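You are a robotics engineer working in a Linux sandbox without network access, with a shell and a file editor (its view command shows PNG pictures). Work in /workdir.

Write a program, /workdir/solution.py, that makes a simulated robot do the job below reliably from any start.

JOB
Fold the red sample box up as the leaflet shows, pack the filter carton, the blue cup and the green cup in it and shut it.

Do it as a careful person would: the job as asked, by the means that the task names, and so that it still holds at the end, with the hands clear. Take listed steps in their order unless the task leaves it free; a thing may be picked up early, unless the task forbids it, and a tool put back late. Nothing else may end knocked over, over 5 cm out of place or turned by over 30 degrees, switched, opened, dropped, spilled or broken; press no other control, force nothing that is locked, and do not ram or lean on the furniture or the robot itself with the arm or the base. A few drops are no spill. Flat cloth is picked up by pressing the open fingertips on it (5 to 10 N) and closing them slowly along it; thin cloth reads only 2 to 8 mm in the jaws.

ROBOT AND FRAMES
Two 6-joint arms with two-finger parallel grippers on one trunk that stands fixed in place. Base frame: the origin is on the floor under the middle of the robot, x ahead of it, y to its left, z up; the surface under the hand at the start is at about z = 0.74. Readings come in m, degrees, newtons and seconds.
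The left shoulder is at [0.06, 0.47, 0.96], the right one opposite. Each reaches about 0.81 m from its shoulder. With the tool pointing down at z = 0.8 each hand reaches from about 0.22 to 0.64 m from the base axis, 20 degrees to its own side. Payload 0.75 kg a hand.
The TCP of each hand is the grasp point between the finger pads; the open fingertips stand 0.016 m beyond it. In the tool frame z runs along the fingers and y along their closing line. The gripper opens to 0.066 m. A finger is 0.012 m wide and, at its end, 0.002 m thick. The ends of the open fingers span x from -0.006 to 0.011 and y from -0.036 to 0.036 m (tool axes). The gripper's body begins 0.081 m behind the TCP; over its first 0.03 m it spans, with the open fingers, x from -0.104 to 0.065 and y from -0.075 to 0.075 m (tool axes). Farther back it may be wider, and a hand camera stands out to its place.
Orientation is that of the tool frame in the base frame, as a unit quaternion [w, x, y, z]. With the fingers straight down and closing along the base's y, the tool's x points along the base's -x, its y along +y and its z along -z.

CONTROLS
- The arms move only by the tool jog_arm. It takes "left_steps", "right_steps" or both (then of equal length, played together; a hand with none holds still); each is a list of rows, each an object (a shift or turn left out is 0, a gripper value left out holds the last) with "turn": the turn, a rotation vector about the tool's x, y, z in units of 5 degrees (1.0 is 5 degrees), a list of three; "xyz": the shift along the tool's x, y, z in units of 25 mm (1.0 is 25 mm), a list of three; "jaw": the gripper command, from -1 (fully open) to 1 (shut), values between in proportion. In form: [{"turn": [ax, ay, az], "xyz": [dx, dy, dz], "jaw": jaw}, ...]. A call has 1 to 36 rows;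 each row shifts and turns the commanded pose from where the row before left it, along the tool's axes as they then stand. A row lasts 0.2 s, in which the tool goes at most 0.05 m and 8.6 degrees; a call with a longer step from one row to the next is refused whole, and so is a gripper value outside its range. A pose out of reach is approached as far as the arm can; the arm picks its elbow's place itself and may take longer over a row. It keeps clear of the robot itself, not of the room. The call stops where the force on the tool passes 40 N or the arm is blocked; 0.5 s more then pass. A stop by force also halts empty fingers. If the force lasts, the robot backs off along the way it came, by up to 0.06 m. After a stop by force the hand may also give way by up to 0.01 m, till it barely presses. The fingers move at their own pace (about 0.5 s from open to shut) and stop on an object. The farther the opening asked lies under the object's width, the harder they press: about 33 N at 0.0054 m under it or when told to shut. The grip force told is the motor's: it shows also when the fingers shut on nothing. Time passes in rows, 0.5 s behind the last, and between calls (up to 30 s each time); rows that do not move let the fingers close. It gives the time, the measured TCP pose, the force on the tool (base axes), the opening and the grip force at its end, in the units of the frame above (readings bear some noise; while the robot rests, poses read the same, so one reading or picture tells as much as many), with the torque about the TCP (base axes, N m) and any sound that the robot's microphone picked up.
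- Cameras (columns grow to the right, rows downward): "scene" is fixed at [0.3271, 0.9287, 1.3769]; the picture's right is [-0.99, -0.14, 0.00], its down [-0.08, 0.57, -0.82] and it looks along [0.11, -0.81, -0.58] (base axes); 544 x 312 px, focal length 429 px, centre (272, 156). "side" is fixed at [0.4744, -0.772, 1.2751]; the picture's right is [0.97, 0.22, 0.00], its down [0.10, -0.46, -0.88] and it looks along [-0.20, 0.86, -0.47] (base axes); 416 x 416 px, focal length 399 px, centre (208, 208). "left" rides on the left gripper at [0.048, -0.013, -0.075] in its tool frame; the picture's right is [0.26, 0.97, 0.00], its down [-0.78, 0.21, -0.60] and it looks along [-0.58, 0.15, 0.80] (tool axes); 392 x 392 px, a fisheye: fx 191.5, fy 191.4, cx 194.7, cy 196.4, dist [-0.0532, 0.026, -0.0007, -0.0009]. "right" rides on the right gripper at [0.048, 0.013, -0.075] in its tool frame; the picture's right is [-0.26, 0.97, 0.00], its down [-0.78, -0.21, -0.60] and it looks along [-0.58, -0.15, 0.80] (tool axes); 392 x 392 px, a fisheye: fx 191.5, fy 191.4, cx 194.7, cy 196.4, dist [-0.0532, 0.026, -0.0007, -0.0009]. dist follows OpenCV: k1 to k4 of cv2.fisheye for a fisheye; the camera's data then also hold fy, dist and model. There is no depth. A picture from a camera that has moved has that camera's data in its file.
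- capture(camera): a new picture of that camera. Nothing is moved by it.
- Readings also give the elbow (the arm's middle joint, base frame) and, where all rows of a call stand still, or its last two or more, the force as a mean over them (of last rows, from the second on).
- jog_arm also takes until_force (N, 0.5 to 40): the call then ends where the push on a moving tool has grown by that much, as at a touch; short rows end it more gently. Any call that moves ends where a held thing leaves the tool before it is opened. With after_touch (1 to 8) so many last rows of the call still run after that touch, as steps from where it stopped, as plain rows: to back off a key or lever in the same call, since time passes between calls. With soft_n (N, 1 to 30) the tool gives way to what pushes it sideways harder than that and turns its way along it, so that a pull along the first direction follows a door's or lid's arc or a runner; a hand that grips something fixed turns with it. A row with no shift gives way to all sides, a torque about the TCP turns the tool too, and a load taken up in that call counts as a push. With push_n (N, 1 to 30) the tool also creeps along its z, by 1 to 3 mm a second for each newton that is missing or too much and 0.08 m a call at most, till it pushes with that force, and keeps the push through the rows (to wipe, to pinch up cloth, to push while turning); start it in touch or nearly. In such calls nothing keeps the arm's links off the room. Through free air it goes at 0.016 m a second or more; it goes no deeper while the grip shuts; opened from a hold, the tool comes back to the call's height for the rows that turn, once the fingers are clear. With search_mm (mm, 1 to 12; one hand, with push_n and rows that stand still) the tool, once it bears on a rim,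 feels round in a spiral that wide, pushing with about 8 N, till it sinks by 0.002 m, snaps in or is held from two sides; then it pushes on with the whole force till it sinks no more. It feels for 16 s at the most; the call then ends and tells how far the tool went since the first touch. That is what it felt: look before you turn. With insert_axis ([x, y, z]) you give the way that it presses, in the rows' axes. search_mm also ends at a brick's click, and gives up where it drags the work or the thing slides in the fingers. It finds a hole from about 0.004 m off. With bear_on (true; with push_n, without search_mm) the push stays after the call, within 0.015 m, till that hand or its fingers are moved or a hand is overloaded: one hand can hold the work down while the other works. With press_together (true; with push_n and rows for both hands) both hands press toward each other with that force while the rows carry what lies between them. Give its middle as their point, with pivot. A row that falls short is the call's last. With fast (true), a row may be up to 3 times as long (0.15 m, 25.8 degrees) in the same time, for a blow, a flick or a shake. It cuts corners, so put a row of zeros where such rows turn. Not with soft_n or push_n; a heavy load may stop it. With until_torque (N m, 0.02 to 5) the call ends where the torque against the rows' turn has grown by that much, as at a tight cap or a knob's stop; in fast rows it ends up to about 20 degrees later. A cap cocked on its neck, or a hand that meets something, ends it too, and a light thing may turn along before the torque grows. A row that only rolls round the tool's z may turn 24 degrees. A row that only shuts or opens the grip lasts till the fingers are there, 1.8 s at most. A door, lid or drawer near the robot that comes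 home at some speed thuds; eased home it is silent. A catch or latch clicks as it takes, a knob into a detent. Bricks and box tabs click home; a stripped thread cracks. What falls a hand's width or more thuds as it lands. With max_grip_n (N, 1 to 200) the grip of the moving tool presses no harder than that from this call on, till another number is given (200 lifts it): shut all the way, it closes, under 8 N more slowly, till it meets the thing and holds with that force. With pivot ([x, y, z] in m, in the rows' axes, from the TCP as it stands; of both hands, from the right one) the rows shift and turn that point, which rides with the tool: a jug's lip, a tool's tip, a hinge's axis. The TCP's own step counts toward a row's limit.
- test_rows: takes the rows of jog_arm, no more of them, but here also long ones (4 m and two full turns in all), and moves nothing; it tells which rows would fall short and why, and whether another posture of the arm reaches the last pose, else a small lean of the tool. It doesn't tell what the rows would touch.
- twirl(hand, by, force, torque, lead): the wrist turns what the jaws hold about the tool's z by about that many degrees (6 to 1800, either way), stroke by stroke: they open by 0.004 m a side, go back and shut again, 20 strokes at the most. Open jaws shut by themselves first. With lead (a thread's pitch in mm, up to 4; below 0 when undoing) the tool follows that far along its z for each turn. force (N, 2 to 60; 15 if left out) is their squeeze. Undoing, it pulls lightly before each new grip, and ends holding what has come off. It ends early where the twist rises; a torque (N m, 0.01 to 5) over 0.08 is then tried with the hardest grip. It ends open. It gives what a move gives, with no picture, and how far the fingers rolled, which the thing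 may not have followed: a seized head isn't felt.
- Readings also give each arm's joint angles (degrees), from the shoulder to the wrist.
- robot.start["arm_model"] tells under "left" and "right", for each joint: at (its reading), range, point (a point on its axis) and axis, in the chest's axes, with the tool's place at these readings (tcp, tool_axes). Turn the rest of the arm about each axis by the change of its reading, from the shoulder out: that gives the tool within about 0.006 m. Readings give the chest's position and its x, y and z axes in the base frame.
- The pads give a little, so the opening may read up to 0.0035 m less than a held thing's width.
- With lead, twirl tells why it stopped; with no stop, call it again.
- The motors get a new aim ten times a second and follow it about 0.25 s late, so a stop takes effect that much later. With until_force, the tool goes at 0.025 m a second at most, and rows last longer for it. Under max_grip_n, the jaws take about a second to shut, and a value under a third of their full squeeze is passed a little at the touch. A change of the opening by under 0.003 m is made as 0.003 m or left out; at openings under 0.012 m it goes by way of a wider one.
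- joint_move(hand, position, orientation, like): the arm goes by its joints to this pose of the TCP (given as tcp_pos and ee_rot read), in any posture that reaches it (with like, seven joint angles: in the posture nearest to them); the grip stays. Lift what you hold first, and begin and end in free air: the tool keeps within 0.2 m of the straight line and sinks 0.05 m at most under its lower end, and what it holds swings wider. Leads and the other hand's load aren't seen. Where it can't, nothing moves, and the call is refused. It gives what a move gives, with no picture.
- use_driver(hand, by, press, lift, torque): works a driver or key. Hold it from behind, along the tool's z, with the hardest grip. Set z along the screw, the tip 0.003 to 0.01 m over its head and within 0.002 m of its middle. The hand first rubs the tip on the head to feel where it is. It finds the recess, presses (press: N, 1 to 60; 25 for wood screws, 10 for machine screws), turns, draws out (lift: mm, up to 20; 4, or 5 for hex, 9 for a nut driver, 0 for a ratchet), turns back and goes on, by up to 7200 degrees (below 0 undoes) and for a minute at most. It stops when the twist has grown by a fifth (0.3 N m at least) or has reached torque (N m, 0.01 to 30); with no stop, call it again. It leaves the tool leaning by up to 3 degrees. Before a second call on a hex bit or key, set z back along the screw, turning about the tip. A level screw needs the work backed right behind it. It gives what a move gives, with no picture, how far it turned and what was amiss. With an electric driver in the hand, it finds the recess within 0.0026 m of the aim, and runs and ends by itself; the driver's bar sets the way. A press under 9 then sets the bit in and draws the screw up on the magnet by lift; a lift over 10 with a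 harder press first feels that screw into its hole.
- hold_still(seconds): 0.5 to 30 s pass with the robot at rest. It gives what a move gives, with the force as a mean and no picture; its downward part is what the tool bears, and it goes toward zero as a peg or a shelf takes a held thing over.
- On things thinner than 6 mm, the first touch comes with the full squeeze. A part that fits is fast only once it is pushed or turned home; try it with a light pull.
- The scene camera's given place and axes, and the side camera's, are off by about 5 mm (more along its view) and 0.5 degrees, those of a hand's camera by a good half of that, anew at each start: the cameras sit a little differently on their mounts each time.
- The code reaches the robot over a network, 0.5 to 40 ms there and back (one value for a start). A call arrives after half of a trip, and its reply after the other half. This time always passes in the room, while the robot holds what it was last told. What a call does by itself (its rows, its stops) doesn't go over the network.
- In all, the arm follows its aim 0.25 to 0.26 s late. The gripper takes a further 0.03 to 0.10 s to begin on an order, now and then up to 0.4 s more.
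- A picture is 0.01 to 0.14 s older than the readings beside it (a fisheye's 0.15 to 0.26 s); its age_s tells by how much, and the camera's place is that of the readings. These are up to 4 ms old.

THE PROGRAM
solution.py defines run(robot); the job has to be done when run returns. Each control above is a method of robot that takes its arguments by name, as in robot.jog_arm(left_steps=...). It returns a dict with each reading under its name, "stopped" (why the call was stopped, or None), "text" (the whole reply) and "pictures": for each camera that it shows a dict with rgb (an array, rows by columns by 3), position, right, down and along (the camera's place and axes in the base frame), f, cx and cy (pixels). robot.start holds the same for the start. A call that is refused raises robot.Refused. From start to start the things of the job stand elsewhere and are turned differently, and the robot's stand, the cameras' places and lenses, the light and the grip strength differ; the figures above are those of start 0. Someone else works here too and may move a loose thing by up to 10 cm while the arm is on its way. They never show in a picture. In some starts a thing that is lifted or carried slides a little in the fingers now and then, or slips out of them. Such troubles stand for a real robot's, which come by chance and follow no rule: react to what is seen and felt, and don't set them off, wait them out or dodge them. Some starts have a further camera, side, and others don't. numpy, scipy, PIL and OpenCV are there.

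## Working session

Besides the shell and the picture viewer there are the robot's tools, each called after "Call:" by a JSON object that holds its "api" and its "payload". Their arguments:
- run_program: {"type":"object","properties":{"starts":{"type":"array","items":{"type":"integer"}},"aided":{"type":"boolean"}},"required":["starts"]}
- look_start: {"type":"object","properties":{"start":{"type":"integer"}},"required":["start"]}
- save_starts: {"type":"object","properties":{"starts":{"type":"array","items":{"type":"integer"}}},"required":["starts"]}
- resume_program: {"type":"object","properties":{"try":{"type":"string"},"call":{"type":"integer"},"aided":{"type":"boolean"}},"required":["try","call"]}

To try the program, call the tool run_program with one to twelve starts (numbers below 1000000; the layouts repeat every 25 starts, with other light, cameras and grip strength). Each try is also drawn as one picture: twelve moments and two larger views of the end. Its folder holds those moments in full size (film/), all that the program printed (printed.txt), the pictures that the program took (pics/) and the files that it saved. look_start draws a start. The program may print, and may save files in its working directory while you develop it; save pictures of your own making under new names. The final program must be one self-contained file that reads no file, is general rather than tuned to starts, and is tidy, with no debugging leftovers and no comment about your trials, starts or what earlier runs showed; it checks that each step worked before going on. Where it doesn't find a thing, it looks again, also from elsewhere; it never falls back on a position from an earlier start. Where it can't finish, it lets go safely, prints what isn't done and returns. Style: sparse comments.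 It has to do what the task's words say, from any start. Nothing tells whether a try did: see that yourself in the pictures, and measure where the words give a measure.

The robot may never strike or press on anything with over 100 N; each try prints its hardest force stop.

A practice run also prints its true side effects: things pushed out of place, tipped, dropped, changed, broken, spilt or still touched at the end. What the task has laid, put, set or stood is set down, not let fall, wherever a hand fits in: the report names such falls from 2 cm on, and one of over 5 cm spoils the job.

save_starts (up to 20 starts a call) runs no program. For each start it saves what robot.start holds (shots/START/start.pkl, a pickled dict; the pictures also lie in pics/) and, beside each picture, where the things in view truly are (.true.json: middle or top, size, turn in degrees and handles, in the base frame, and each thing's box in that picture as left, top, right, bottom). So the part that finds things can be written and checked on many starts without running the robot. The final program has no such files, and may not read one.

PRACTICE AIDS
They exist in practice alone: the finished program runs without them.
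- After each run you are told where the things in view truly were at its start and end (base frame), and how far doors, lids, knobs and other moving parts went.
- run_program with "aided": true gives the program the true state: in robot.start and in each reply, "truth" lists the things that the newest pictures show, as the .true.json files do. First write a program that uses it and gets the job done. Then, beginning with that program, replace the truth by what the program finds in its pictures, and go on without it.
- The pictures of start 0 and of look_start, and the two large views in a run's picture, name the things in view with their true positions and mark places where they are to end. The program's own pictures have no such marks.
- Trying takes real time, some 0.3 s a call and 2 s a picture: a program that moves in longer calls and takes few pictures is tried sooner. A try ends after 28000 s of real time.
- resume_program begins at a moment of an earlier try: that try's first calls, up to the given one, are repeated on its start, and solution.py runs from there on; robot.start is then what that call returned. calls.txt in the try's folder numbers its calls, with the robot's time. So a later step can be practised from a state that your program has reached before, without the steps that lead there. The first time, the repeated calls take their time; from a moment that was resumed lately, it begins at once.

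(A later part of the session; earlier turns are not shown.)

```bash
cd /workdir; sed -n 1,330p src/g_job.py
```

```text
# ---------------------------------------------------------------- ways of touching the box

FORK = 30.0
LEANS = (-50, -75, -25, -100), (15, 25, 35, 45), (0, 90, -90)


def fingers(finger, gap):
    return np.vstack([finger_points(f, gap, 2) for f in ((finger,) if finger else (1, -1))])


def resting(point, R, finger=0, gap=0.0):
    """The way in which a fingertip stands on a level face at the point."""
    way = Way(point, R, tip(finger, gap), gap=gap)
    way.tcp[2] += point[2] - (way.tcp + fingers(finger, gap) @ R.T)[:, 2].min()
    return way


class Handling(Hands):
    def turned(self, azimuth, tilt, roll=0, side=1):
        return tool(self.box.pose[2] + azimuth * side, tilt, roll * side)

    def against(self, name, angles, R, finger, gap, reach, slide=0.0, push=0.0):
        """The way in which a finger pushes on the outer face of a panel, or (push below 0) stays that far off it."""
        turn, shift = self.box.frames(angles)[name]
        point = self.box.point(name, reach, slide, -CARD / 2, angles)
        way = Way(point, R, tip(finger, gap), turn[:, 2] * max(push, 0), float(gap))
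        flat, outline = (way.tcp + fingers(finger, way.gap) @ R.T - shift) @ turn, PANELS[name][3]
        over = ((flat[:, :2] > outline.min(0)) & (flat[:, :2] < outline.max(0))).all(1)
        way.tcp -= turn[:, 2] * (flat[over, 2].max(initial=0) + max(-push, 0))
        return way

    def pinching(self, name, angles, reach, slide, lean, flip, above=0.0):
        """The way in which the jaws straddle a panel, pointing at its crease (lean 0) or along it (90)."""
        turn, way = self.box.frames(angles)[name][0], PANELS[name][2]
        c, s = cos_sin(lean)
        y, z = turn[:, 2] * flip, -turn @ (way * c + abs(np.cross(way, Z)) * s)
        return Way(self.box.point(name, reach, slide, above, angles), np.c_[np.cross(y, z), y, z], tip(0, 0))

    def wedge(self, back, lid, reach, turn, gap):
        """The way in which one fingertip bears on the lid while the jaws, turned off its plane, span the flap."""
        angles = {'back': back, 'lid': lid}
        outward, _, inward = self.box.frames(angles)['lid'][0].T
        c, s = cos_sin(turn)
        y = inward * c + outward * s
        z = rot(y * -15) @ (inward * s - outward * c)
        return Way(self.box.point('lid', reach, -30, -CARD / 2, angles), np.c_[np.cross(y, z), y, z],
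                   vec(4.5, -gap / 2, 16.2), gap=float(gap))

    def side_grip(self):
        return self.pinching(('side', -1), {}, 28, 0, 0, -1)

    def front_grip(self):
        return self.pinching('front', {'front': 90}, 15, 50, 0, 1, 2.8)

    def pressing(self, arm, spots, beside=(), moves=(np.zeros(3),), leans=LEANS):
        """The way to press on one of the spots that leaves most room, also after these changes of the box's pose."""
        def plan(spot, azimuth, tilt, roll):
            R = tool(azimuth * arm.side, tilt, roll * arm.side)
            return [resting(Box(*self.box.pose + move).world(*spot), R) for move in moves]
        return plan(*self.choose(arm, plan, spots, *leans, beside=beside, clear=len(moves) == 1))[0]

    def press(self, arm, way, force):
        arm.holding = way
        self.travel(arm, way.shifted(Z * (65 if way.point[2] < TABLE + 20 else 25)))
        self.move({arm: [way.shifted(Z * 3)]}, 10)
        self.settle(arm, 1.5)
        self.move({arm: [way.shifted(0, -Z * force)]}, 3)

    def release(self, *arms, height=40):
        ways = {arm: Way(*arm.pose(arm.aim)) for arm in arms}
        self.move({arm: [way, way.shifted(height * Z)] for arm, way in ways.items()}, 8)

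    def grip(self, arm, gap, force=200):
        self.send({arm: [(arm.aim, gap, arm.push, arm.at)]}, 2, max_grip_n=force)

    def clamp(self, arm, target, *unsure, depth=40, thick=1.8):
        """Takes a panel between the jaws; target gives the way for the box as last seen."""
        for _ in range(3):
            before = target()
            before.gap = FORK
            self.travel(arm, before.shifted(-depth * before.R[:, 2]))
            self.look(*unsure)
            way = target()
            if np.linalg.norm(way.tcp - before.tcp) < 15:
                break
        self.move({arm: [way.shifted((8 - depth) * way.R[:, 2]), way]}, 8)
        self.settle(arm)
        self.grip(arm, 0)
        self.say('clamped', arm)
        if abs(arm.width - thick) > 1.3:
            raise Failed('the jaws missed the card')

    def unclamp(self, arm, depth=40):
        self.grip(arm, 24)
        p, R = arm.pose(arm.aim)
        self.move({arm: [Way(p - depth * R[:, 2], R)]})

    def slide(self, arm, grip, pose):
        """Slides the box to the pose by the wall in the jaws."""
        start, ways = self.box.pose, []
        for t in np.linspace(0, 1, 6)[1:]:
            self.box.pose = start + (pose - start) * t
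            ways.append(grip())
        self.move({arm: ways}, 8)
        self.settle(arm)
        self.move({arm: [ways[-1].shifted(0, -5 * Z)]})


# ---------------------------------------------------------------- the job

# Where the box is worked on: within both arms' reach, with the lid turned away from the leaflet.
FOR_SIDES, FOR_FRONT, FOR_BACK = vec(327, -124, -3), vec(370, -90, -30), vec(335, -40, -50)
FOR_FAR_WING, FOR_FLAP = vec(305, -30, -78), vec(345, -40, -38)
FOR_PACKING, FOR_LID = vec(332, -12, -17), vec(390, -50, -40)
ASIDE = {'left': ((340, 300), (310, 340), (380, 310)), 'right': ((320, -490), (410, -510), (490, -520), (310, -560))}
PLACES = {'filter carton': (12, 45), 'blue cup': (-10, -2), 'green cup': (11, -53)}
# front wall, its tool's azimuth and tilt, reach and slide on the inner wall
RAISING = ((12, -90, 50, 26, 75), (25, -80, 45, 28, 72), (40, -60, 38, 30, 66), (55, -40, 30, 33, 58),
           (70, -20, 24, 36, 50), (80, 0, 20, 37, 44), (90, 0, 20, 37, 44))
# front wall, wall top, inner wall, tool's tilt, opening, reach, push
ROLLING = ((70, 2, 2, 20, 50, 40, 2), (90, 9, 8, 20, 50, 40, 6), (90, 22, 12, 20, 50, 40, 6), (86, 42, 14, 20, 50, 40, 5),
           (84, 62, 16, 20, 50, 41, 4), (80, 80, 18, 20, 50, 41, 4), (80, 88, 20, 18, 50, 41, 4), (87, 90, 32, 10, 47, 42, 4),
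           (90, 95, 42, 0, 43, 43, 3), (90, 95, 50, 0, 38, 43, 3), (90, 95, 58, 0, 33, 43, 3), (90, 95, 64, 0, 28, 43, 3))


class Job(Handling):
    def drag_blank(self):
        change = FOR_SIDES - self.box.pose
        moves = [change * share for share in ((0, 0, 0), (0, 0.5, 0.5), (0.3, 1, 1), (1, 1, 1))]
        ways = {}
        for arm in self.arms:
            spots = [(x, y * arm.side, CARD) for x, y in ((0, 110), (45, 110), (90, 110), (-45, 110))]
            ways[arm] = self.pressing(arm, spots, list(ways.values()), moves)
            self.travel(arm, ways[arm].shifted(30 * Z))
        self.move({arm: [way.shifted(3 * Z), way.shifted(0, -9 * Z)] for arm, way in ways.items()}, 5)
        paths = {}
        for arm, way in ways.items():
            points = np.array([Box(*self.box.pose + move).world(self.box.local(way.point)) for move in moves])
            paths[arm] = [Way(b, way.R, way.at, 5 * unit(b - a) - 9 * Z) for a, b in zip(points, points[1:])]
        self.move(paths, 8)
        self.move({arm: [path[-1].shifted(path[-1].point - arm.where(path[-1].at), path[-1].push)]
                   for arm, path in paths.items()}, 4)
        self.box.pose = FOR_SIDES.copy()
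        self.say('dragged', *self.arms)
        self.release(*self.arms)
        self.look()

    def sweeping(self, arm, start):
        name, R = ('side', arm.side), self.turned(-90, 20, -90, arm.side)
        return [self.against(name, {name: a}, R, arm.side, FORK, np.interp(a, (20, 60), (44, 40)), push=5)
                for a in np.linspace(start, 140, 9)]

    def prising(self, name, slide, flip):
        """Ways in which one fingertip stands just inside a crease, and the jaws span the flat panel and turn it up."""
        _, at, way, _ = PANELS[name]
        outward = self.box.R @ way
        level = np.c_[np.cross(outward * flip, -Z), outward * flip, -Z]
        foot = self.box.world(at + abs(np.cross(way, Z)) * slide - 4 * way + Z * CARD / 2)
        return [Way(foot, rot(np.cross(outward, Z) * turn) @ level, vec(5, -flip * 29, 16.2), gap=56.0)
                for turn in (-2.8, -2, -1, 1, 4, 8, 13, 22, 37)]

    def prise(self, name):
        """Lifts a side off the table by the friction of a finger on its cut edge."""
        arm = self.right
        option = self.choose(arm, lambda *o: self.prising(name, *o), (0, -25, 25), (1, -1))
        self.park(self.left)
        self.travel(arm, self.prising(name, *option)[0].shifted(25 * Z))
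        self.look()
        ways = self.prising(name, *option)
        self.move({arm: [ways[0].shifted(4 * Z)]}, 6)
        self.settle(arm)
        self.move({arm: [ways[0].shifted(0, -20 * Z)]}, 3)
        self.say('pressed', arm)
        self.grip(arm, 0, 13)
        self.say('spanned', arm)
        for way in ways[1:]:
            way.gap = None
            self.move({arm: [way.shifted(0, -20 * Z)]})
            self.say('prising', arm)
            if arm.width < 40:
                break
        else:
            self.wait(5)
            way = ways[-2]
        self.move({arm: [way.shifted(0, -20 * Z), way]})
        self.grip(arm, 60)
        self.move({arm: [way.shifted(-50 * way.R[:, 2])]})
        self.box.angles[name] = 18.0
        self.look(name)
        self.say('prised')

    def fold_side(self, arm):
        name, other = ('side', arm.side), self.other(arm)
        for _ in range(3):
            if self.box.angles[name] < 10:
                self.prise(name)
        if self.box.angles[name] < 10:
            raise Failed('the side slipped off the fingertip')
        self.park(arm)
        spots = [(0, y * other.side, CARD) for y in (30, 45, 15)]
        self.press(other, self.pressing(other, spots, self.sweeping(arm, 20)[::2]), 15)
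        self.travel(arm, self.sweeping(arm, self.box.angles[name])[0].shifted(self.box.R @ Y * 25 * arm.side))
        self.look(name)
        ways = self.sweeping(arm, self.box.angles[name])
        self.move({arm: [ways[0].shifted(-3 * Z)] + ways[1:]}, 5)
        self.say('over', arm)
        self.wait(10)
        self.move({arm: [self.against(name, {name: a}, ways[0].R, arm.side, FORK, reach, push=push)
                         for a, reach, push in ((120, 40, 0), (100, 40, 0), (80, 40, -8), (80, 80, -10))]}, 8)
        self.release(other, height=60)
        self.box.angles[name] = 79.0
        self.look(name)

    def ear_twisting(self, name, lean, flip):
        return [self.pinching(name, {name: a}, 38, 3 * name[1], lean * name[1], flip)
                for a in np.linspace(self.box.angles[name], 146, 9)]

    def fold_ear(self, name):
        arm, other = self.arms[::name[1]]
        option = self.choose(arm, lambda *o: self.ear_twisting(name, *o)[::2], (90, 105, 75, 118), (1, -1))
        far = 1 if name[0] == 'front ear' else -1
        spots = [(x * far, y * other.side, CARD) for x, y in ((0, 20), (10, 0), (110, 10), (110, 50))]
        hold = self.pressing(other, spots, self.ear_twisting(name, *option)[::2])
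        self.park(arm)
        self.press(other, hold, 15)
        self.clamp(arm, lambda: self.ear_twisting(name, *option)[0], ('side', name[1]), name)
        ways = self.ear_twisting(name, *option)
        self.move({arm: ways[1:]})
        self.say('over', arm, other)
        self.wait(10)
        self.move({arm: ways[-2:-5:-1]})
        self.unclamp(arm)
        self.release(other, height=60)
        self.box.angles[name] = 85.0
        self.look(name)

    def raising(self):
        return [self.against('inner', {'front': front, 'top': 3, 'inner': 3}, self.turned(azimuth, tilt, -90), 1, OPEN,
                             reach, slide, 3) for front, azimuth, tilt, reach, slide in RAISING]

    def rolling(self, stops=ROLLING):
        return [self.against('inner', {'front': front, 'top': top, 'inner': inner}, self.turned(0, tilt, -90), -1, gap,
                             reach, 44, push) for front, top, inner, tilt, gap, reach, push in stops]

    def hold_base(self):
        spots = [(x, y, CARD) for x, y in ((25, -40), (10, -40), (25, -25), (35, -55))]
        self.press(self.right, self.pressing(self.right, spots, self.raising()[::3] + self.rolling()[::3]), 20)

    def under_front(self):
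        return resting(self.box.world(-145, 74, 3), self.turned(-90, 50, -90), 1, OPEN)

    def raise_front(self):
        """The right hand tips the box, so that a left finger gets under the front wall and can push it up."""
        left, right, box = self.left, self.right, self.box
        self.park(left)
        self.clamp(right, self.side_grip, ('side', -1))
        self.slide(right, self.side_grip, FOR_FRONT)
        outside = box.R @ Y * 30 + 3 * Z
        self.travel(left, self.under_front().shifted(outside + 20 * Z))
        self.look()
        level = Way(*right.pose(right.aim))
        self.move({left: [self.under_front().shifted(outside)], right: [level.swung(box.world(272, 0, 0), box.R @ Y * 4.5)]}, 5)
        self.settle(left, 1.5)
        self.move({left: [self.under_front()]}, 5)
        self.move({right: [level]}, 5)
        self.unclamp(right)
        self.say('under', left)
        self.hold_base()
        self.look()
        self.move({left: self.raising()}, 5)
        self.say('raised', left, right)
        self.wait(3)
        self.move({left: [self.against('inner', {'front': front}, self.turned(0, 20, -90), 1, OPEN, reach, 44, push)
                          for front, reach, push in ((70, 37, 0), (52, 40, -8), (52, 75, -8))]})
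        box.angles['front'] = 52.0
        self.look('front')

    def roll_in(self):
        """Rolls the inner wall over and pinches it to the front wall."""
        left, right, box = self.left, self.right, self.box
        front, top, inner = (box.angles[name] for name in ('front', 'top', 'inner'))
        start = self.rolling([(front, top, inner, 20, 50, 40, -10)])[0]
        self.travel(left, start.shifted(25 * Z))
        self.move({left: [start]})
        for way in self.rolling([stop for stop in ROLLING if sum(stop[:3]) > front + top + inner]):
            self.move({left: [way], right: [right.holding.shifted(0, -20 * Z - 0.7 * way.push * (1, 1, 0))]}, 4)
            self.say('roll', left)
        self.grip(left, 0)
        self.say('pinched', left)

    def rock(self):
        """Shears the pinched walls against each other, which drives the tabs down."""
        for tilt in (7, -2, 7, -2):
            way = Way(self.box.world(-65.6, 44, 9), self.turned(0, tilt, -90), tip(1, self.left.width), gap=0)
            self.move({self.left: [way]}, rest=2)
            self.say('rock', self.left)

    def press_in(self):
        """Presses on the wall top, the fingertips' broad side across it, while the pinch is eased and rocked."""
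        left, right, box = self.left, self.right, self.box
        box.angles.update(front=90, top=70, inner=110)
        spots, across = [(-59.5, y, 54) for y in (-45, -60, -30)], ((-90 - box.pose[2],), (25, 35, 45), (90, -90))
        self.press(right, self.pressing(right, spots, [Way(*left.pose(left.aim), gap=14.0)], leans=across), 22)
        for _ in range(4):
            self.say('pressed', left, right)
            self.grip(left, 14)
            self.say('eased', left, right)
            if 'click' in self.sounds:
                self.wait(8)
                break
            self.grip(left, 0)
            self.rock()
        self.release(right)

    def fold_front(self):
        left, right, box = self.left, self.right, self.box
        if box.angles['front'] < 30:
            self.raise_front()
        else:
            self.hold_base()
        self.sounds = ''
        self.roll_in()
        self.rock()
        self.release(right, height=70)
        self.press_in()
        self.unclamp(left, 60)
        box.angles.update({'front': 90, 'top': 81, 'inner': 99, ('side', 1): 89, ('side', -1): 89,
                           ('front ear', 1): 90, ('front ear', -1): 90})
```

```bash
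cd /workdir; sed -n 330,610p src/g_job.py
```

```text
                           ('front ear', 1): 90, ('front ear', -1): 90})
        self.park(right)
        self.look('inner')

    def hold_front(self, pose):
        if self.left.width > 12:
            self.clamp(self.left, self.front_grip, depth=55, thick=8.3)
        self.slide(self.left, self.front_grip, pose)

    def back_raising(self, lean, flip):
        ways = [self.pinching('flap', {'back': back}, 24, -45, lean, flip) for back in (0, 10, 20, 30, 45, 60, 75, 90)]
        return self.pitched(ways)

    def pitched(self, ways):
        hinge = self.box.world(-65.5, 0, 0)
        return [way.swung(hinge, self.box.R @ Y * -pitch) for way, pitch in zip(ways, (16, 12, 6, 0, 0, 0, 0, 0))]

    def raise_back(self):
        """The left hand tips the box, so that the right can take the flap and swing the back wall up by it."""
        left, right = self.left, self.right
        self.hold_front(FOR_BACK)
        option = self.choose(right, self.back_raising, (-30, -45, -15), (1, -1), beside=[self.front_grip()])
        start = self.back_raising(*option)[0]
        start.gap = 56.0
        self.travel(right, start.shifted(-40 * start.R[:, 2]))
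        self.look('back')
        ways, holds = self.back_raising(*option), self.pitched([Way(*left.pose(left.aim))] * 8)
        self.move({left: holds[:1]})
        self.move({right: ways[:1]}, 8)
        self.grip(right, 0)
        self.say('clamped', right)
        self.move({left: holds[1:], right: ways[1:]}, 10)
        self.say('up', right)
        self.wait(8)
        self.move({right: ways[-2:-4:-1]})
        self.unclamp(right)
        self.box.angles['back'] = 40.0
        self.look('back')

    def wing_twisting(self, side, lean, flip, back):
        name, start = ('wing', side), self.box.angles['back']
        return [self.pinching(name, {name: a, 'back': start + (back - start) * min(a / 80, 1)}, 36, 30, lean, flip)
                for a in np.linspace(self.box.angles[name], 145, 9)]

    def fold_wing(self, side):
        name, right = ('wing', side), self.right
        self.park(right)
        self.hold_front(FOR_BACK if side < 0 else FOR_FAR_WING)
        option = self.choose(right, lambda *o: self.wing_twisting(side, *o), (60, 70), (1, -1), (55, 70, 88),
                             beside=[self.front_grip()])
        self.clamp(right, lambda: self.wing_twisting(side, *option)[0], 'back', name)
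        ways = self.wing_twisting(side, *option)
        self.move({right: ways[1:]})
        self.say('over', right)
        self.wait(12)
        self.move({right: ways[-2:-5:-1]})
        self.unclamp(right)
        self.box.angles[name] = 85.0
        self.look('back', name)

    def flap_twisting(self, lean, flip):
        back, lid, flap = (self.box.angles[name] for name in ('back', 'lid', 'flap'))
        return [self.pinching('flap', {'back': back + (30 - back) * t, 'lid': lid, 'flap': flap + (118 - flap) * t},
                              24, -30, lean, flip) for t in np.linspace(0, 1, 7)]

    def fold_flap(self):
        right = self.right
        self.park(right)
        self.hold_front(FOR_FLAP)
        option = self.choose(right, self.flap_twisting, (-30, -45, -15), (1, -1), beside=[self.front_grip()])
        self.clamp(right, lambda: self.flap_twisting(*option)[0], 'back', 'flap')
        ways = self.flap_twisting(*option)
        self.move({right: ways[1:]})
        self.say('over', right)
        self.wait(8)
        self.move({right: ways[-2:-4:-1]})
        self.unclamp(right)
        self.box.angles['flap'] = 65.0
        self.look('back', 'flap')

    def wedging(self):
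        back, lid = self.box.angles['back'], self.box.angles['lid']
        start = self.wedge(back, lid, 100, 0, OPEN)
        off = start.R[:, 1] * -8
        return [start.shifted(off - 45 * start.R[:, 2]), start.shifted(off), start,
                self.wedge(max(back, 60), max(lid, 4), 102, 22, OPEN), self.wedge(78, max(lid, 7), 105, 44, 60)]

    def lid_pressing(self, lid, push, azimuth, tilt, roll, slide):
        return self.against('lid', {'back': 90, 'lid': lid}, self.turned(azimuth, tilt, roll), 0, 0, 80, slide, push)

    def carry_lid(self):
        """The right hand squeezes flap and lid to a wedge and carries it over, till the flap is behind the front wall."""
        left, right, box = self.left, self.right, self.box
        self.park(right)
        self.hold_front(FOR_LID)
        self.travel(right, self.wedging()[0])
        self.look('back', 'lid', 'flap')
        self.move({right: self.wedging()[1:]}, 6)
        lid = max(box.angles['lid'], 7)
        self.move({right: [self.wedge(78, lid, *stop) for stop in
                           ((105, 44, 44), (102, 38, 39), (99, 31, 34), (96, 24, 28), (93, 18, 22))]}, 1.5, 2)
        self.say('wedged', right)
        self.move({right: [self.wedge(88, max(lid, 16), 93, 18, 22)]}, 6)
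        self.unclamp(left, 55)
        box.angles.update(back=88, lid=max(lid, 16), flap=130)
        self.park(left)
        self.say('alone', right)
        self.move({right: [self.wedge(90, lid, 93, 18, 22) for lid in (30, 45, 60, 76)]}, 6)
        self.settle(right)
        self.say('down', right)
        box.angles.update(back=90, lid=76)

    def shut(self):
        """The left hand takes the lid over from the right and presses it home till its crease has settled."""
        left, right, box = self.left, self.right, self.box
        wedge = []
        if box.angles['back'] + box.angles['lid'] < 160:
            self.carry_lid()
            wedge = [Way(*right.pose(right.aim), gap=28.0)]
            wedge.append(wedge[0].shifted(-45 * wedge[0].R[:, 2]))
        option = self.choose(left, lambda *o: [self.lid_pressing(a, 0, *o) for a in (72, 90)],
                             (-70, -90, -110), (40, 30), (0, 90, -90), (50, 62), beside=wedge)
        self.travel(left, self.lid_pressing(box.angles['lid'], -30, *option))
        self.look('lid')
        self.move({left: [self.lid_pressing(box.angles['lid'], push, *option) for push in (0, 3)]}, 5)
        if wedge:
            self.grip(right, 28)
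            self.move({right: wedge[1:]}, 5)
        self.say('let go', left)
        self.move({left: [self.lid_pressing(a, 2, *option) for a in (86, 91)]}, 3)
        self.settle(left)
        box.angles.update(lid=90, flap=90)
        self.park(right)
        self.wait(12)
        self.say('home', left)
        self.release(left)
        self.park(left)
        self.look('back', 'lid')

    def arm_for(self, name):
        return self.right if self.items[name].round else self.left

    def carrying(self, name, spot, heading, turn, tilt, lean):
        """The ways over an item, round it, and with it set down on the spot."""
        arm, item = self.arm_for(name), self.items[name]
        facing = np.degrees(np.arctan2(*(item.pose[:2] - shoulder(arm.side)[:2])[::-1]))
        azimuth = turn + (facing if item.round else item.pose[2] + 180 * round((facing - item.pose[2]) / 180))
        up, R, width = 7 if item.round else 12 + abs(lean) / 4, rot(X * lean) @ tool(0, tilt), item.size[1]
        start = Way(vec(*item.pose[:2], item.z + up), rz(azimuth) @ R, tip(0, 0), gap=min(width + 22, OPEN))
        end = Way(spot + Z * (up + 1), rz(heading) @ R, tip(0, 0), gap=width + (4 if item.round else 8 + abs(lean) / 3))
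        return [start.shifted(-55 * start.R[:, 2]), start, end]

    def pick_up(self, name, spot, headings):
        """Grips an item in a way in which it can be set down on the spot, the tool facing one of the headings."""
        arm = self.arm_for(name)
        plan = functools.partial(self.carrying, name, spot)
        turns, leans = ((0, 30, -30, 60, -60, 90, -90), (0,)) if self.items[name].round else ((0, 180), (0, 12, -12, 22, -22))
        for _ in range(3):
            self.in_hand = name
            option = self.choose(arm, plan, headings, turns, (0, 15, -15, 30, -30, 42), leans, enough=15)
            self.in_hand = None
            before = plan(*option)[0]
            self.travel(arm, before)
            self.look_for(name)
            above, start, end = plan(*option)
            if np.linalg.norm(above.tcp - before.tcp) < 12:
                break
        self.move({arm: [above.shifted(10 * start.R[:, 2]), start]}, 8)
        self.settle(arm)
        self.grip(arm, 0, 10)
        self.say('got', arm)
        if not -14 < arm.width - self.items[name].size[1] < 3 + abs(option[-1]) / 3:
            raise Failed(f'the jaws missed the {name}')
        arm.carrying, start.gap = True, None
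        return start, end

    def carry(self, name, spot, headings, beside=None):
        """Carries an item low over the table to the spot; from beside it, if given, over the wall of the box."""
        arm, item = self.arm_for(name), self.items[name]
        start, end = self.pick_up(name, spot, headings)
        opening, end.gap = end.gap, None
        near = end.shifted(0 if beside is None else beside)
        path = np.linspace(start.point, near.point, 30)
        lift = 9 if all(o.distance(path).min() > 55 for o in self.items.values() if o is not item) else 42
        ways = [start.shifted(lift * Z), near.shifted(lift * Z)]
        if beside is not None:
            ways += [near.shifted(62 * Z), end.shifted(62 * Z), end.shifted(38 * Z)]
        self.move({arm: ways}, 14)
        self.settle(arm)
        self.move({arm: [end]}, 6, 1)
        self.say('down', arm)
        arm.carrying = False
        self.grip(arm, opening)
        item.pose[:2], item.z = spot[:2], spot[2]
        item.pose[2] += rotvec(end.R @ start.R.T)[2]
        self.move({arm: [end.shifted(-65 * end.R[:, 2])]})
        self.grip(arm, OPEN)
        self.look_for(name)

    def is_aside(self, name):
        x, y, _ = self.items[name].pose
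        return y < max(-495, min(-450, -450 - (x - 400))) if self.items[name].round else y > 260 and x < 410

    def put_aside(self, name):
        arm, others = self.arm_for(name), [self.box] + [item for n, item in self.items.items() if n != name]
        spots = sorted(ASIDE[arm.name], key=lambda spot: -min(50, *(o.distance(vec(*spot, TABLE)) for o in others)))
        self.carry(name, vec(*spots[0], TABLE), np.array([0, -40, 40, -80, 80]) * arm.side)

    def is_packed(self, name):
        item = self.items[name]
        x, y, _ = self.box.local(vec(*item.pose[:2], 0))
        return abs(x) < 45 and abs(y) < 70 and item.z < TABLE + 10

    def pack(self, name):
        arm = self.arm_for(name)
        if self.left.width < 12:
            self.hold_front(FOR_PACKING)
            self.unclamp(self.left, 55)
        self.park(self.other(arm))
        self.look()
        (x, y), headings = PLACES[name], vec(90, -90) if self.items[name].round else vec(0, 180)
        self.carry(name, self.box.world(x, y, CARD), self.box.pose[2] + headings, self.box.R @ vec(10 - x, 165 * arm.side - y, 0))

    def let_go(self):
        """Takes both hands off whatever they touch; an item in the jaws is set down first."""
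        for arm in self.arms:
            arm.restart()
        for arm in self.arms:
            try:
                p, R = arm.pose()
                if arm.carrying and arm.width > 25:
                    self.move({arm: [Way(p + Z * (TABLE + 12 - arm.where(tip(0, 0))[2]), R)]}, 4)
            except Stopped:
                pass
            arm.carrying = False
            self.grip(arm, min(max(arm.width + 12, 24), OPEN))
        for arm in self.arms:
            p, R = arm.pose()
            self.move({arm: [Way(p - 45 * R[:, 2] + 10 * Z, R)]}, 8)
        for arm in self.arms:
            self.park(arm)

    def steps(self):
        """What is to be done, how to tell that it is, and how to do it."""
        def folded(**least):
            return lambda: all(self.box.angles[name] > angle for name, angle in least.items())

        def beyond(name, angle):
            return lambda: self.box.angles[name] > angle
        call = functools.partial
        for name in sorted(SIZES, key=lambda n: self.items[n].pose[1]):
            yield f'move the {name} aside', call(self.is_aside, name), call(self.put_aside, name)
        yield 'bring the blank within reach', lambda: (abs(self.box.pose - FOR_SIDES) < (10, 14, 5)).all(), self.drag_blank
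        for arm in self.arms:
            yield f'fold the {arm.name} side', beyond(('side', arm.side), 70), call(self.fold_side, arm)
        for ear in (('front ear', 1), ('back ear', 1), ('back ear', -1), ('front ear', -1)):
            yield f'fold a {ear[0]}', beyond(ear, 72), call(self.fold_ear, ear)
        yield 'lock the front wall', folded(front=84, top=70, inner=88), self.fold_front
        yield 'raise the back wall', folded(back=28), self.raise_back
        for side in (-1, 1):
            yield 'fold a wing', beyond(('wing', side), 76), call(self.fold_wing, side)
        yield 'fold the flap', folded(flap=50), self.fold_flap
        for name in SIZES:
            yield f'pack the {name}', call(self.is_packed, name), call(self.pack, name)
        yield 'shut the lid', folded(back=84, lid=85), self.shut

    def ensure(self, what, done, step):
        for _ in range(3):
            if done():
                return
            try:
                step()
            except Failed as trouble:
                log('TROUBLE', what, trouble)
                self.let_go()
                self.look(*PANELS)
        if not done():
            raise Failed(what)
```

```bash
cd /workdir; cat src/z_dev.py x8.py mk.py vt.py t39.py tl.py L
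```

```text
# ================================================================ development harness
import pickle, base64, zlib, time, io, traceback
LOG = open('log.txt', 'w'); REC = []; TRUTH = {}
def log(*a):
    f = lambda x: np.round(x, 1).tolist() if isinstance(x, (np.ndarray, float, np.floating)) else x
    print(*[f(x) for x in a], file=LOG, flush=True)
SHORT = {'front wall': 'front', 'wall top': 'top', 'inner wall': 'inner', 'back wall': 'back', 'lid': 'lid', 'lid flap': 'flap'}
for _n, _s in SIGN.items():
    SHORT.update({_n + ' side': ('side', _s), _n + ' front ear': ('front ear', _s), _n + ' back ear': ('back ear', _s), _n + ' lid wing': ('wing', _s)})
def abbr(k): return k if isinstance(k, str) else ''.join(w[0] for w in k[0].split()) + 'LR'[k[1] < 0]
class Proxy:
    def __init__(s, r, n=0, names=None): s.r, s.n, s.start, s.Refused = r, n, r.start, r.Refused; s.note(r.start); s.start_names = names or list(r.start['pictures'])
    def note(s, rep):
        s.t = rep.get('time_s', getattr(s, 't', 0))
        for t in rep.get('truth') or []: TRUTH[t['name']] = dict(t, n=s.n)
    def __getattr__(s, k):
        def f(**a):
            if k == 'joint_move': log('align', a['hand'])
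            s.n += 1; rep = getattr(s.r, k)(**a); s.note(rep); s.last = rep
            if rep.get('stopped'): log('STOP', rep['stopped'][:150])
            if rep.get('heard'): log('HEARD', rep['heard'])
            return rep
        return f
def true_angles(): return {SHORT[n[15:]]: t['now'] for n, t in TRUTH.items() if n[15:] in SHORT and 'now' in t}
def true_pose():
    b = TRUTH['red sample box']; return vec(b['centre'][0] * 1000, b['centre'][1] * 1000, wrap(b['yaw'] + 90))
def freeze(o):
    class P(pickle.Pickler):
        def persistent_id(s, x):
            if isinstance(x, Proxy): return 'robot'
            if isinstance(x, type) and globals().get(x.__name__) is x and x.__module__ == Proxy.__module__: return 'class ' + x.__name__
    f = io.BytesIO(); P(f).dump(o); return base64.b64encode(zlib.compress(f.getvalue())).decode()
def thaw(txt, robot):
    class U(pickle.Unpickler):
        def persistent_load(s, k): return robot if k == 'robot' else globals()[k[6:]]
    return U(io.BytesIO(zlib.decompress(base64.b64decode(txt)))).load()
class Dev(Job):
    gauge = np.zeros(3); tag = ''; in_hand = None
    def say(s, tag, *arms):
        a = true_angles(); o = []
        for arm in arms:
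            at = arm.at; p, R = arm.pose(arm.aim); o += [arm.name[0], 'aim', s.box.local(p + R @ at), 'err', (arm.where(at) - p - R @ at) @ s.box.R, 'F', (arm.force @ s.box.R).round(), 'w', round(arm.width, 1)]
        d = true_pose() + s.gauge - s.box.pose if TRUTH else np.zeros(3); b = TRUTH.get('red sample box', {})
        ch = {k: v for k, v in a.items() if abs(v - s.__dict__.setdefault('said', {}).get(k, 0)) > 0.6}; s.said.update(ch)
        log(f'[{s.robot.t:.0f}]', tag, *o, ' '.join(f'{abbr(k)}={v:.0f}' for k, v in ch.items()), *(['box', d.round()] if abs(d).max() > 1.5 else []), *(['tilt', b.get('tilt'), b['centre'][2]] if b.get('tilt') else []))
    def truly(s):
        s.box.pose = true_pose() + s.gauge; s.box.angles.update(true_angles())
        for n, size in SIZES.items():
            if n in TRUTH: s.items[n] = Item(n, size, vec(*TRUTH[n]['centre'][:2], 0) * 1000 + s.gauge + TRUTH[n]['yaw'] * Z); s.items[n].z = TRUTH[n]['foot_top_z'][0] * 1000
    record = True
    def look(s, *a, **k):
        if s.record: s.wait(0.5); s.unsure = a; s.snap(traceback.extract_stack()[-2].name, *s.robot.start_names)
        s.truly()
    def look_for(s, name):
        if s.record: s.wait(0.5); s.unsure = name; s.snap('item', s.arm_for(name).name, 'scene')
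        s.truly()
    def find_items(s, cameras):
        pose = s.box.pose; s.truly(); s.box.pose = pose
    def work(s, first=0, last=99, marks=True):
        for i, (what, done, step) in enumerate(list(s.steps())):
            if first <= i <= last:
                if marks: s.mark(str(i))
                log('STEP', i, what); s.ensure(what, done, step); s.say('done')
        s.mark(str(last + 1))
    def keep(s, name, camera, tag):
        REC.append(dict(q=[a.q for a in s.arms], cam=name, tag=tag, camera=dict(camera.__dict__), truth=dict(TRUTH), angles=true_angles(), pose=true_pose() + s.gauge if TRUTH else None, belief=(s.box.pose.copy(), dict(s.box.angles)), bodies=[a.body(a.q) for a in s.arms], gaps=[a.width for a in s.arms], unsure=s.__dict__.get('unsure'), offsets=[a.offsets for a in s.arms], gauge=s.gauge, time=s.robot.t, items={n: (i.pose.copy(), i.z) for n, i in s.items.items()}))
    def picture(s, arm):
        c = super().picture(arm); s.keep(arm.name, c, s.tag); return c
    def snap(s, tag, *names):
        s.tag = tag
        for n in names or ('side', 'scene'):
            if n in SIGN: s.picture(getattr(s, n))
            else: s.keep(n, Camera(s.robot.capture(camera=n)['pictures'][n]), tag)
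    def survey(s):
        super().survey()
        if TRUTH: s.gauge = s.box.pose - true_pose(); log('gauge', s.gauge, [a.offsets.round(1).tolist() for a in s.arms])
    def mark(s, name):
        log('MARK', name, s.robot.n)
        for c in s.lens.values(): c.rgb = np.zeros_like(c.rgb)
        open(f'state_{name}.txt', 'w').write(repr((s.robot.n, freeze((s.__dict__, TRUTH)), s.robot.start_names)))
def run(robot):
    t0 = time.time(); job = None
    global STATE, STAGE
    if STATE:
        STATE, STAGE = STATE[min(STATE, key=lambda t: abs(t - robot.start['time_s']))]
        robot = Proxy(robot, STATE[0], STATE[2]); job = Test.__new__(Test); d, T = thaw(STATE[1], robot); job.__dict__.update(d); T.update(TRUTH); TRUTH.update(T)
    else: job = Test(Proxy(robot))
    try: job.test(STAGE)
    except Exception: log(*[l.strip()[:160] for l in traceback.format_exc().split('\n') if 'File' in l and 'line' in l or 'Error' in l or 'Failed' in l or 'Refused' in l][1:]); job.snap('error')
    finally:
        pickle.dump(REC, open('rec.pkl', 'wb')); log('END', job.robot.n, job.robot.t, 'real', round(time.time() - t0))
class Test(Dev):
    def test(s, stage):
        if stage is None: s.survey(); s.truly()
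        s.work(int(stage or 0), LAST)
"""mk.py test.py [run:mark ...]"""
import sys,glob,re,py_compile
src=''.join(open(f).read() for f in sorted(glob.glob('/workdir/src/[a-z]_*.py'))); S={}
for a in sys.argv[2:]:
    run,mark=a.split(':'); d=sorted(glob.glob(f'/workdir/runs/{run}')+glob.glob(f'/workdir/runs/{run}_*'))[0]; st=eval(open(f'{d}/state_{mark}.txt').read())
    t=[l for l in open(d+'/calls.txt') if re.match(rf'\s*{st[0]}\b',l)]; print(d.split('/')[-1],st[0],t[0][:60].strip() if t else None)
    S[float(re.search(r'(\d+\.\d+) ?s',t[0])[1])]=(st,mark)
open('/workdir/solution.py','w').write(src+f'STATE={S or None!r}; STAGE=None\n'+open(sys.argv[1]).read()); py_compile.compile('/workdir/solution.py',doraise=True)
"""offline vision data"""
import sys; sys.path.insert(0,'/workdir')
from off import *
import pickle,time
def cam(r): c=Camera.__new__(Camera); c.__dict__.update(r['camera']); return c
def load(run):
    """looks of a run: list of dicts with cams (fixed ones calibrated)"""
    R=pickle.load(open(f'/workdir/runs/{run}/rec.pkl','rb')); first=next(r for r in R if r['tag']!='clear'); fix={}
    for r in R[:2]:
        if r['cam'] in ('scene','side'):
            c=cam(r); f=sight_blank(c,Box(*r['pose']+first["gauge"]),1.5,(1,0.6)); fix[r['cam']]=f[0] if f else np.zeros(6)
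    G=[]
    for r in R:
        if r['tag']=='clear': continue
        c=cam(r)
        if r['cam'] in fix: c.move(fix[r['cam']])
        if not G or r['cam'] in G[-1]['cams'] or r['time']-G[-1]['time']>2: G.append(dict(cams={},belief=r['belief'],items0=r['items']))
        G[-1]['cams'][r['cam']]=c; G[-1].update({k:r[k] for k in ('time','tag','unsure','pose','angles','truth','gauge','q','offsets','gaps')})
    return G,fix
RUNS='067_start7 067_start10 067_start15 069_start0 069_start1 069_start3 069_start4 069_start5 069_start18'.split()
def mk(pose,angles): b=Box(*pose); b.angles.update(angles); return b
def draw(c,box,size=380,half=210):
    s=Sight(c); _,_,px,n,sc=s.edges(box); e=s.evidence(px,n,1.5+2*sc); f=size/392; o=np.zeros(2)
    if c.dist is None:
        P=box.world(30,0,40); f=size/(2*c.f[0]*half/np.linalg.norm(P-c.p)); o=vec(size/2,size/2)-f*c.project(P)
    im=cv2.warpAffine(c.rgb,np.array([[f,0,o[0]],[0,f,o[1]]]),(size,size),flags=cv2.INTER_CUBIC); im=(255*(im/255.)**0.7).astype(np.uint8)
    for u,v in zip(px*f+o,e): cv2.circle(im,(int(u[0]*8),int(u[1]*8)),9,(0,255,0) if v>0 else (0,0,255) if v<0 else (255,255,0),-1,cv2.LINE_AA,3)
    return im
from vt import *
from multiprocessing import Pool
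def one(run):
    G,fix=load(run); out=[]
    for g in G:
        if g['tag'] in ('item','error'): continue
        S=[Sight(c) for k,c in g['cams'].items() if k in USE]; b=mk(*g['belief']); t=time.time(); un=[u for u in g['unsure']]
        refine(S,b,un,(8,4)); 
        for n in un:
            if n!='base': scan_angle(S,b,n)
        fits,count,sd=refine(S,b,un,(4,2,1.5))
        e=b.pose-g['pose']; e[:2]=e[:2]@b.R[:2,:2]
        out.append(dict(run=run,time=g['time'],tag=g['tag'],e=e,e0=g['belief'][0]-g['pose'],ea={n:b.angles[n]-g['angles'].get(n,0) for n in CREASES},un=un,fits=fits,count=count,sd=sd,t=time.time()-t))
    return out
USE=sys.argv[1].split(',')
if __name__=='__main__':
    with Pool(2) as p: O=sum(p.map(one,RUNS),[])
    pickle.dump(O,open('/tmp/o39.pkl','wb'))
    E=np.array([o['e'] for o in O]); print(len(O),'rms',np.sqrt((E**2).mean(0)),'med',np.median(abs(E),0),'t',np.mean([o['t'] for o in O]),'share',np.percentile([o['fits']/o['count'] for o in O],[0,5,50])*100,'fits',np.percentile([o['fits'] for o in O],[0,5,50]))
    for run in RUNS: e=np.array([o['e'] for o in O if o['run']==run]); print(run,np.median(e,0),e.std(0))
    for n in CREASES: a=np.array([o['ea'][n] for o in O if n in o['un']] or [0]); print(abbr(n),len(a),'%.1f %.1f %.0f'%(np.median(a),np.median(abs(a)),abs(a).max()),end=' | ')
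    print()
    for o in O:
        bad={abbr(n):round(v) for n,v in o['ea'].items() if abs(v)>7}
        if abs(o['e']).max()>3 or bad: print(o['run'],round(o['time']),o['tag'],[abbr(u) for u in o['un']][:4],o['e0'],o['e'],bad,o['fits'],o['count'])
import json,pickle,numpy as np
def truth(i):
    T={}
    for c in ['scene','side','left','right']:
        try:
            for t in json.load(open(f'/workdir/shots/{i}/pics/000_{c}.true.json'))['things']: T[t['name']]=t
        except FileNotFoundError: pass
    return T
def start(i): return pickle.load(open(f'/workdir/shots/{i}/start.pkl','rb'))
import cv2,glob,os
def lastrun(k=1): return sorted(glob.glob('/workdir/runs/*'))[-k]
def rec(d=None): return pickle.load(open((d or lastrun())+'/rec.pkl','rb'))
def sheet(ims,cols,out,size=None,labels=None):
    if size: 
        o=[]
        for i in ims:
            f=min(size[0]/i.shape[1],size[1]/i.shape[0]); j=cv2.resize(i,None,fx=f,fy=f,interpolation=cv2.INTER_CUBIC if f>1 else cv2.INTER_AREA)
            c=np.zeros((size[1],size[0],3),np.uint8); c[:j.shape[0],:j.shape[1]]=j[:size[1],:size[0]]; o.append(c)
        ims=o
    ims=[np.ascontiguousarray(i) for i in ims]
    if labels:
        for i,l in zip(ims,labels): cv2.putText(i,str(l),(3,14),0,0.5,(255,255,0),1,cv2.LINE_AA)
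    while len(ims)%cols: ims.append(np.zeros_like(ims[0]))
    cv2.imwrite(out,np.vstack([np.hstack(ims[i:i+cols]) for i in range(0,len(ims),cols)])[:,:,::-1])
def proj(P,X):
    X=np.asarray(X,float); Rc=np.array([P['right'],P['down'],P['along']]); c=(X-np.array(P['position']))@Rc.T
    if P.get('model')=='fisheye':
        r=np.hypot(c[...,0],c[...,1])+1e-12; th=np.arctan2(r,c[...,2]); k=P['dist']; d=th*(1+k[0]*th**2+k[1]*th**4+k[2]*th**6+k[3]*th**8)
        return np.stack([P['cx']+P['f']*d*c[...,0]/r,P['cy']+P['fy']*d*c[...,1]/r],-1)
    return np.stack([P['cx']+P['f']*c[...,0]/c[...,2],P['cy']+P['f']*c[...,1]/c[...,2]],-1)
#!/bin/bash
# ./L regex run# : logs of all starts of a run
n=${2:-$(ls /workdir/runs | tail -1 | cut -c1-3)}
for d in $(ls -d /workdir/runs/$n /workdir/runs/${n}_* 2>/dev/null); do echo "== $(basename $d)"; grep -E "${1:-.}" $d/log.txt | grep -v '^MARK' | cut -c1-${W:-200}; done
```

```bash
cd /workdir; sed -i "s/box.angles.update({'front': 90, 'top': 81, 'inner': 99,/box.angles.update({'front': 90, 'top': 88, 'inner': 91,/" src/g_job.py; ./go 18; grep -n "'top': 88" solution.py | head
```

```text
1239:        box.angles.update({'front': 90, 'top': 88, 'inner': 91, ('side', 1): 89, ('side', -1): 89,
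```

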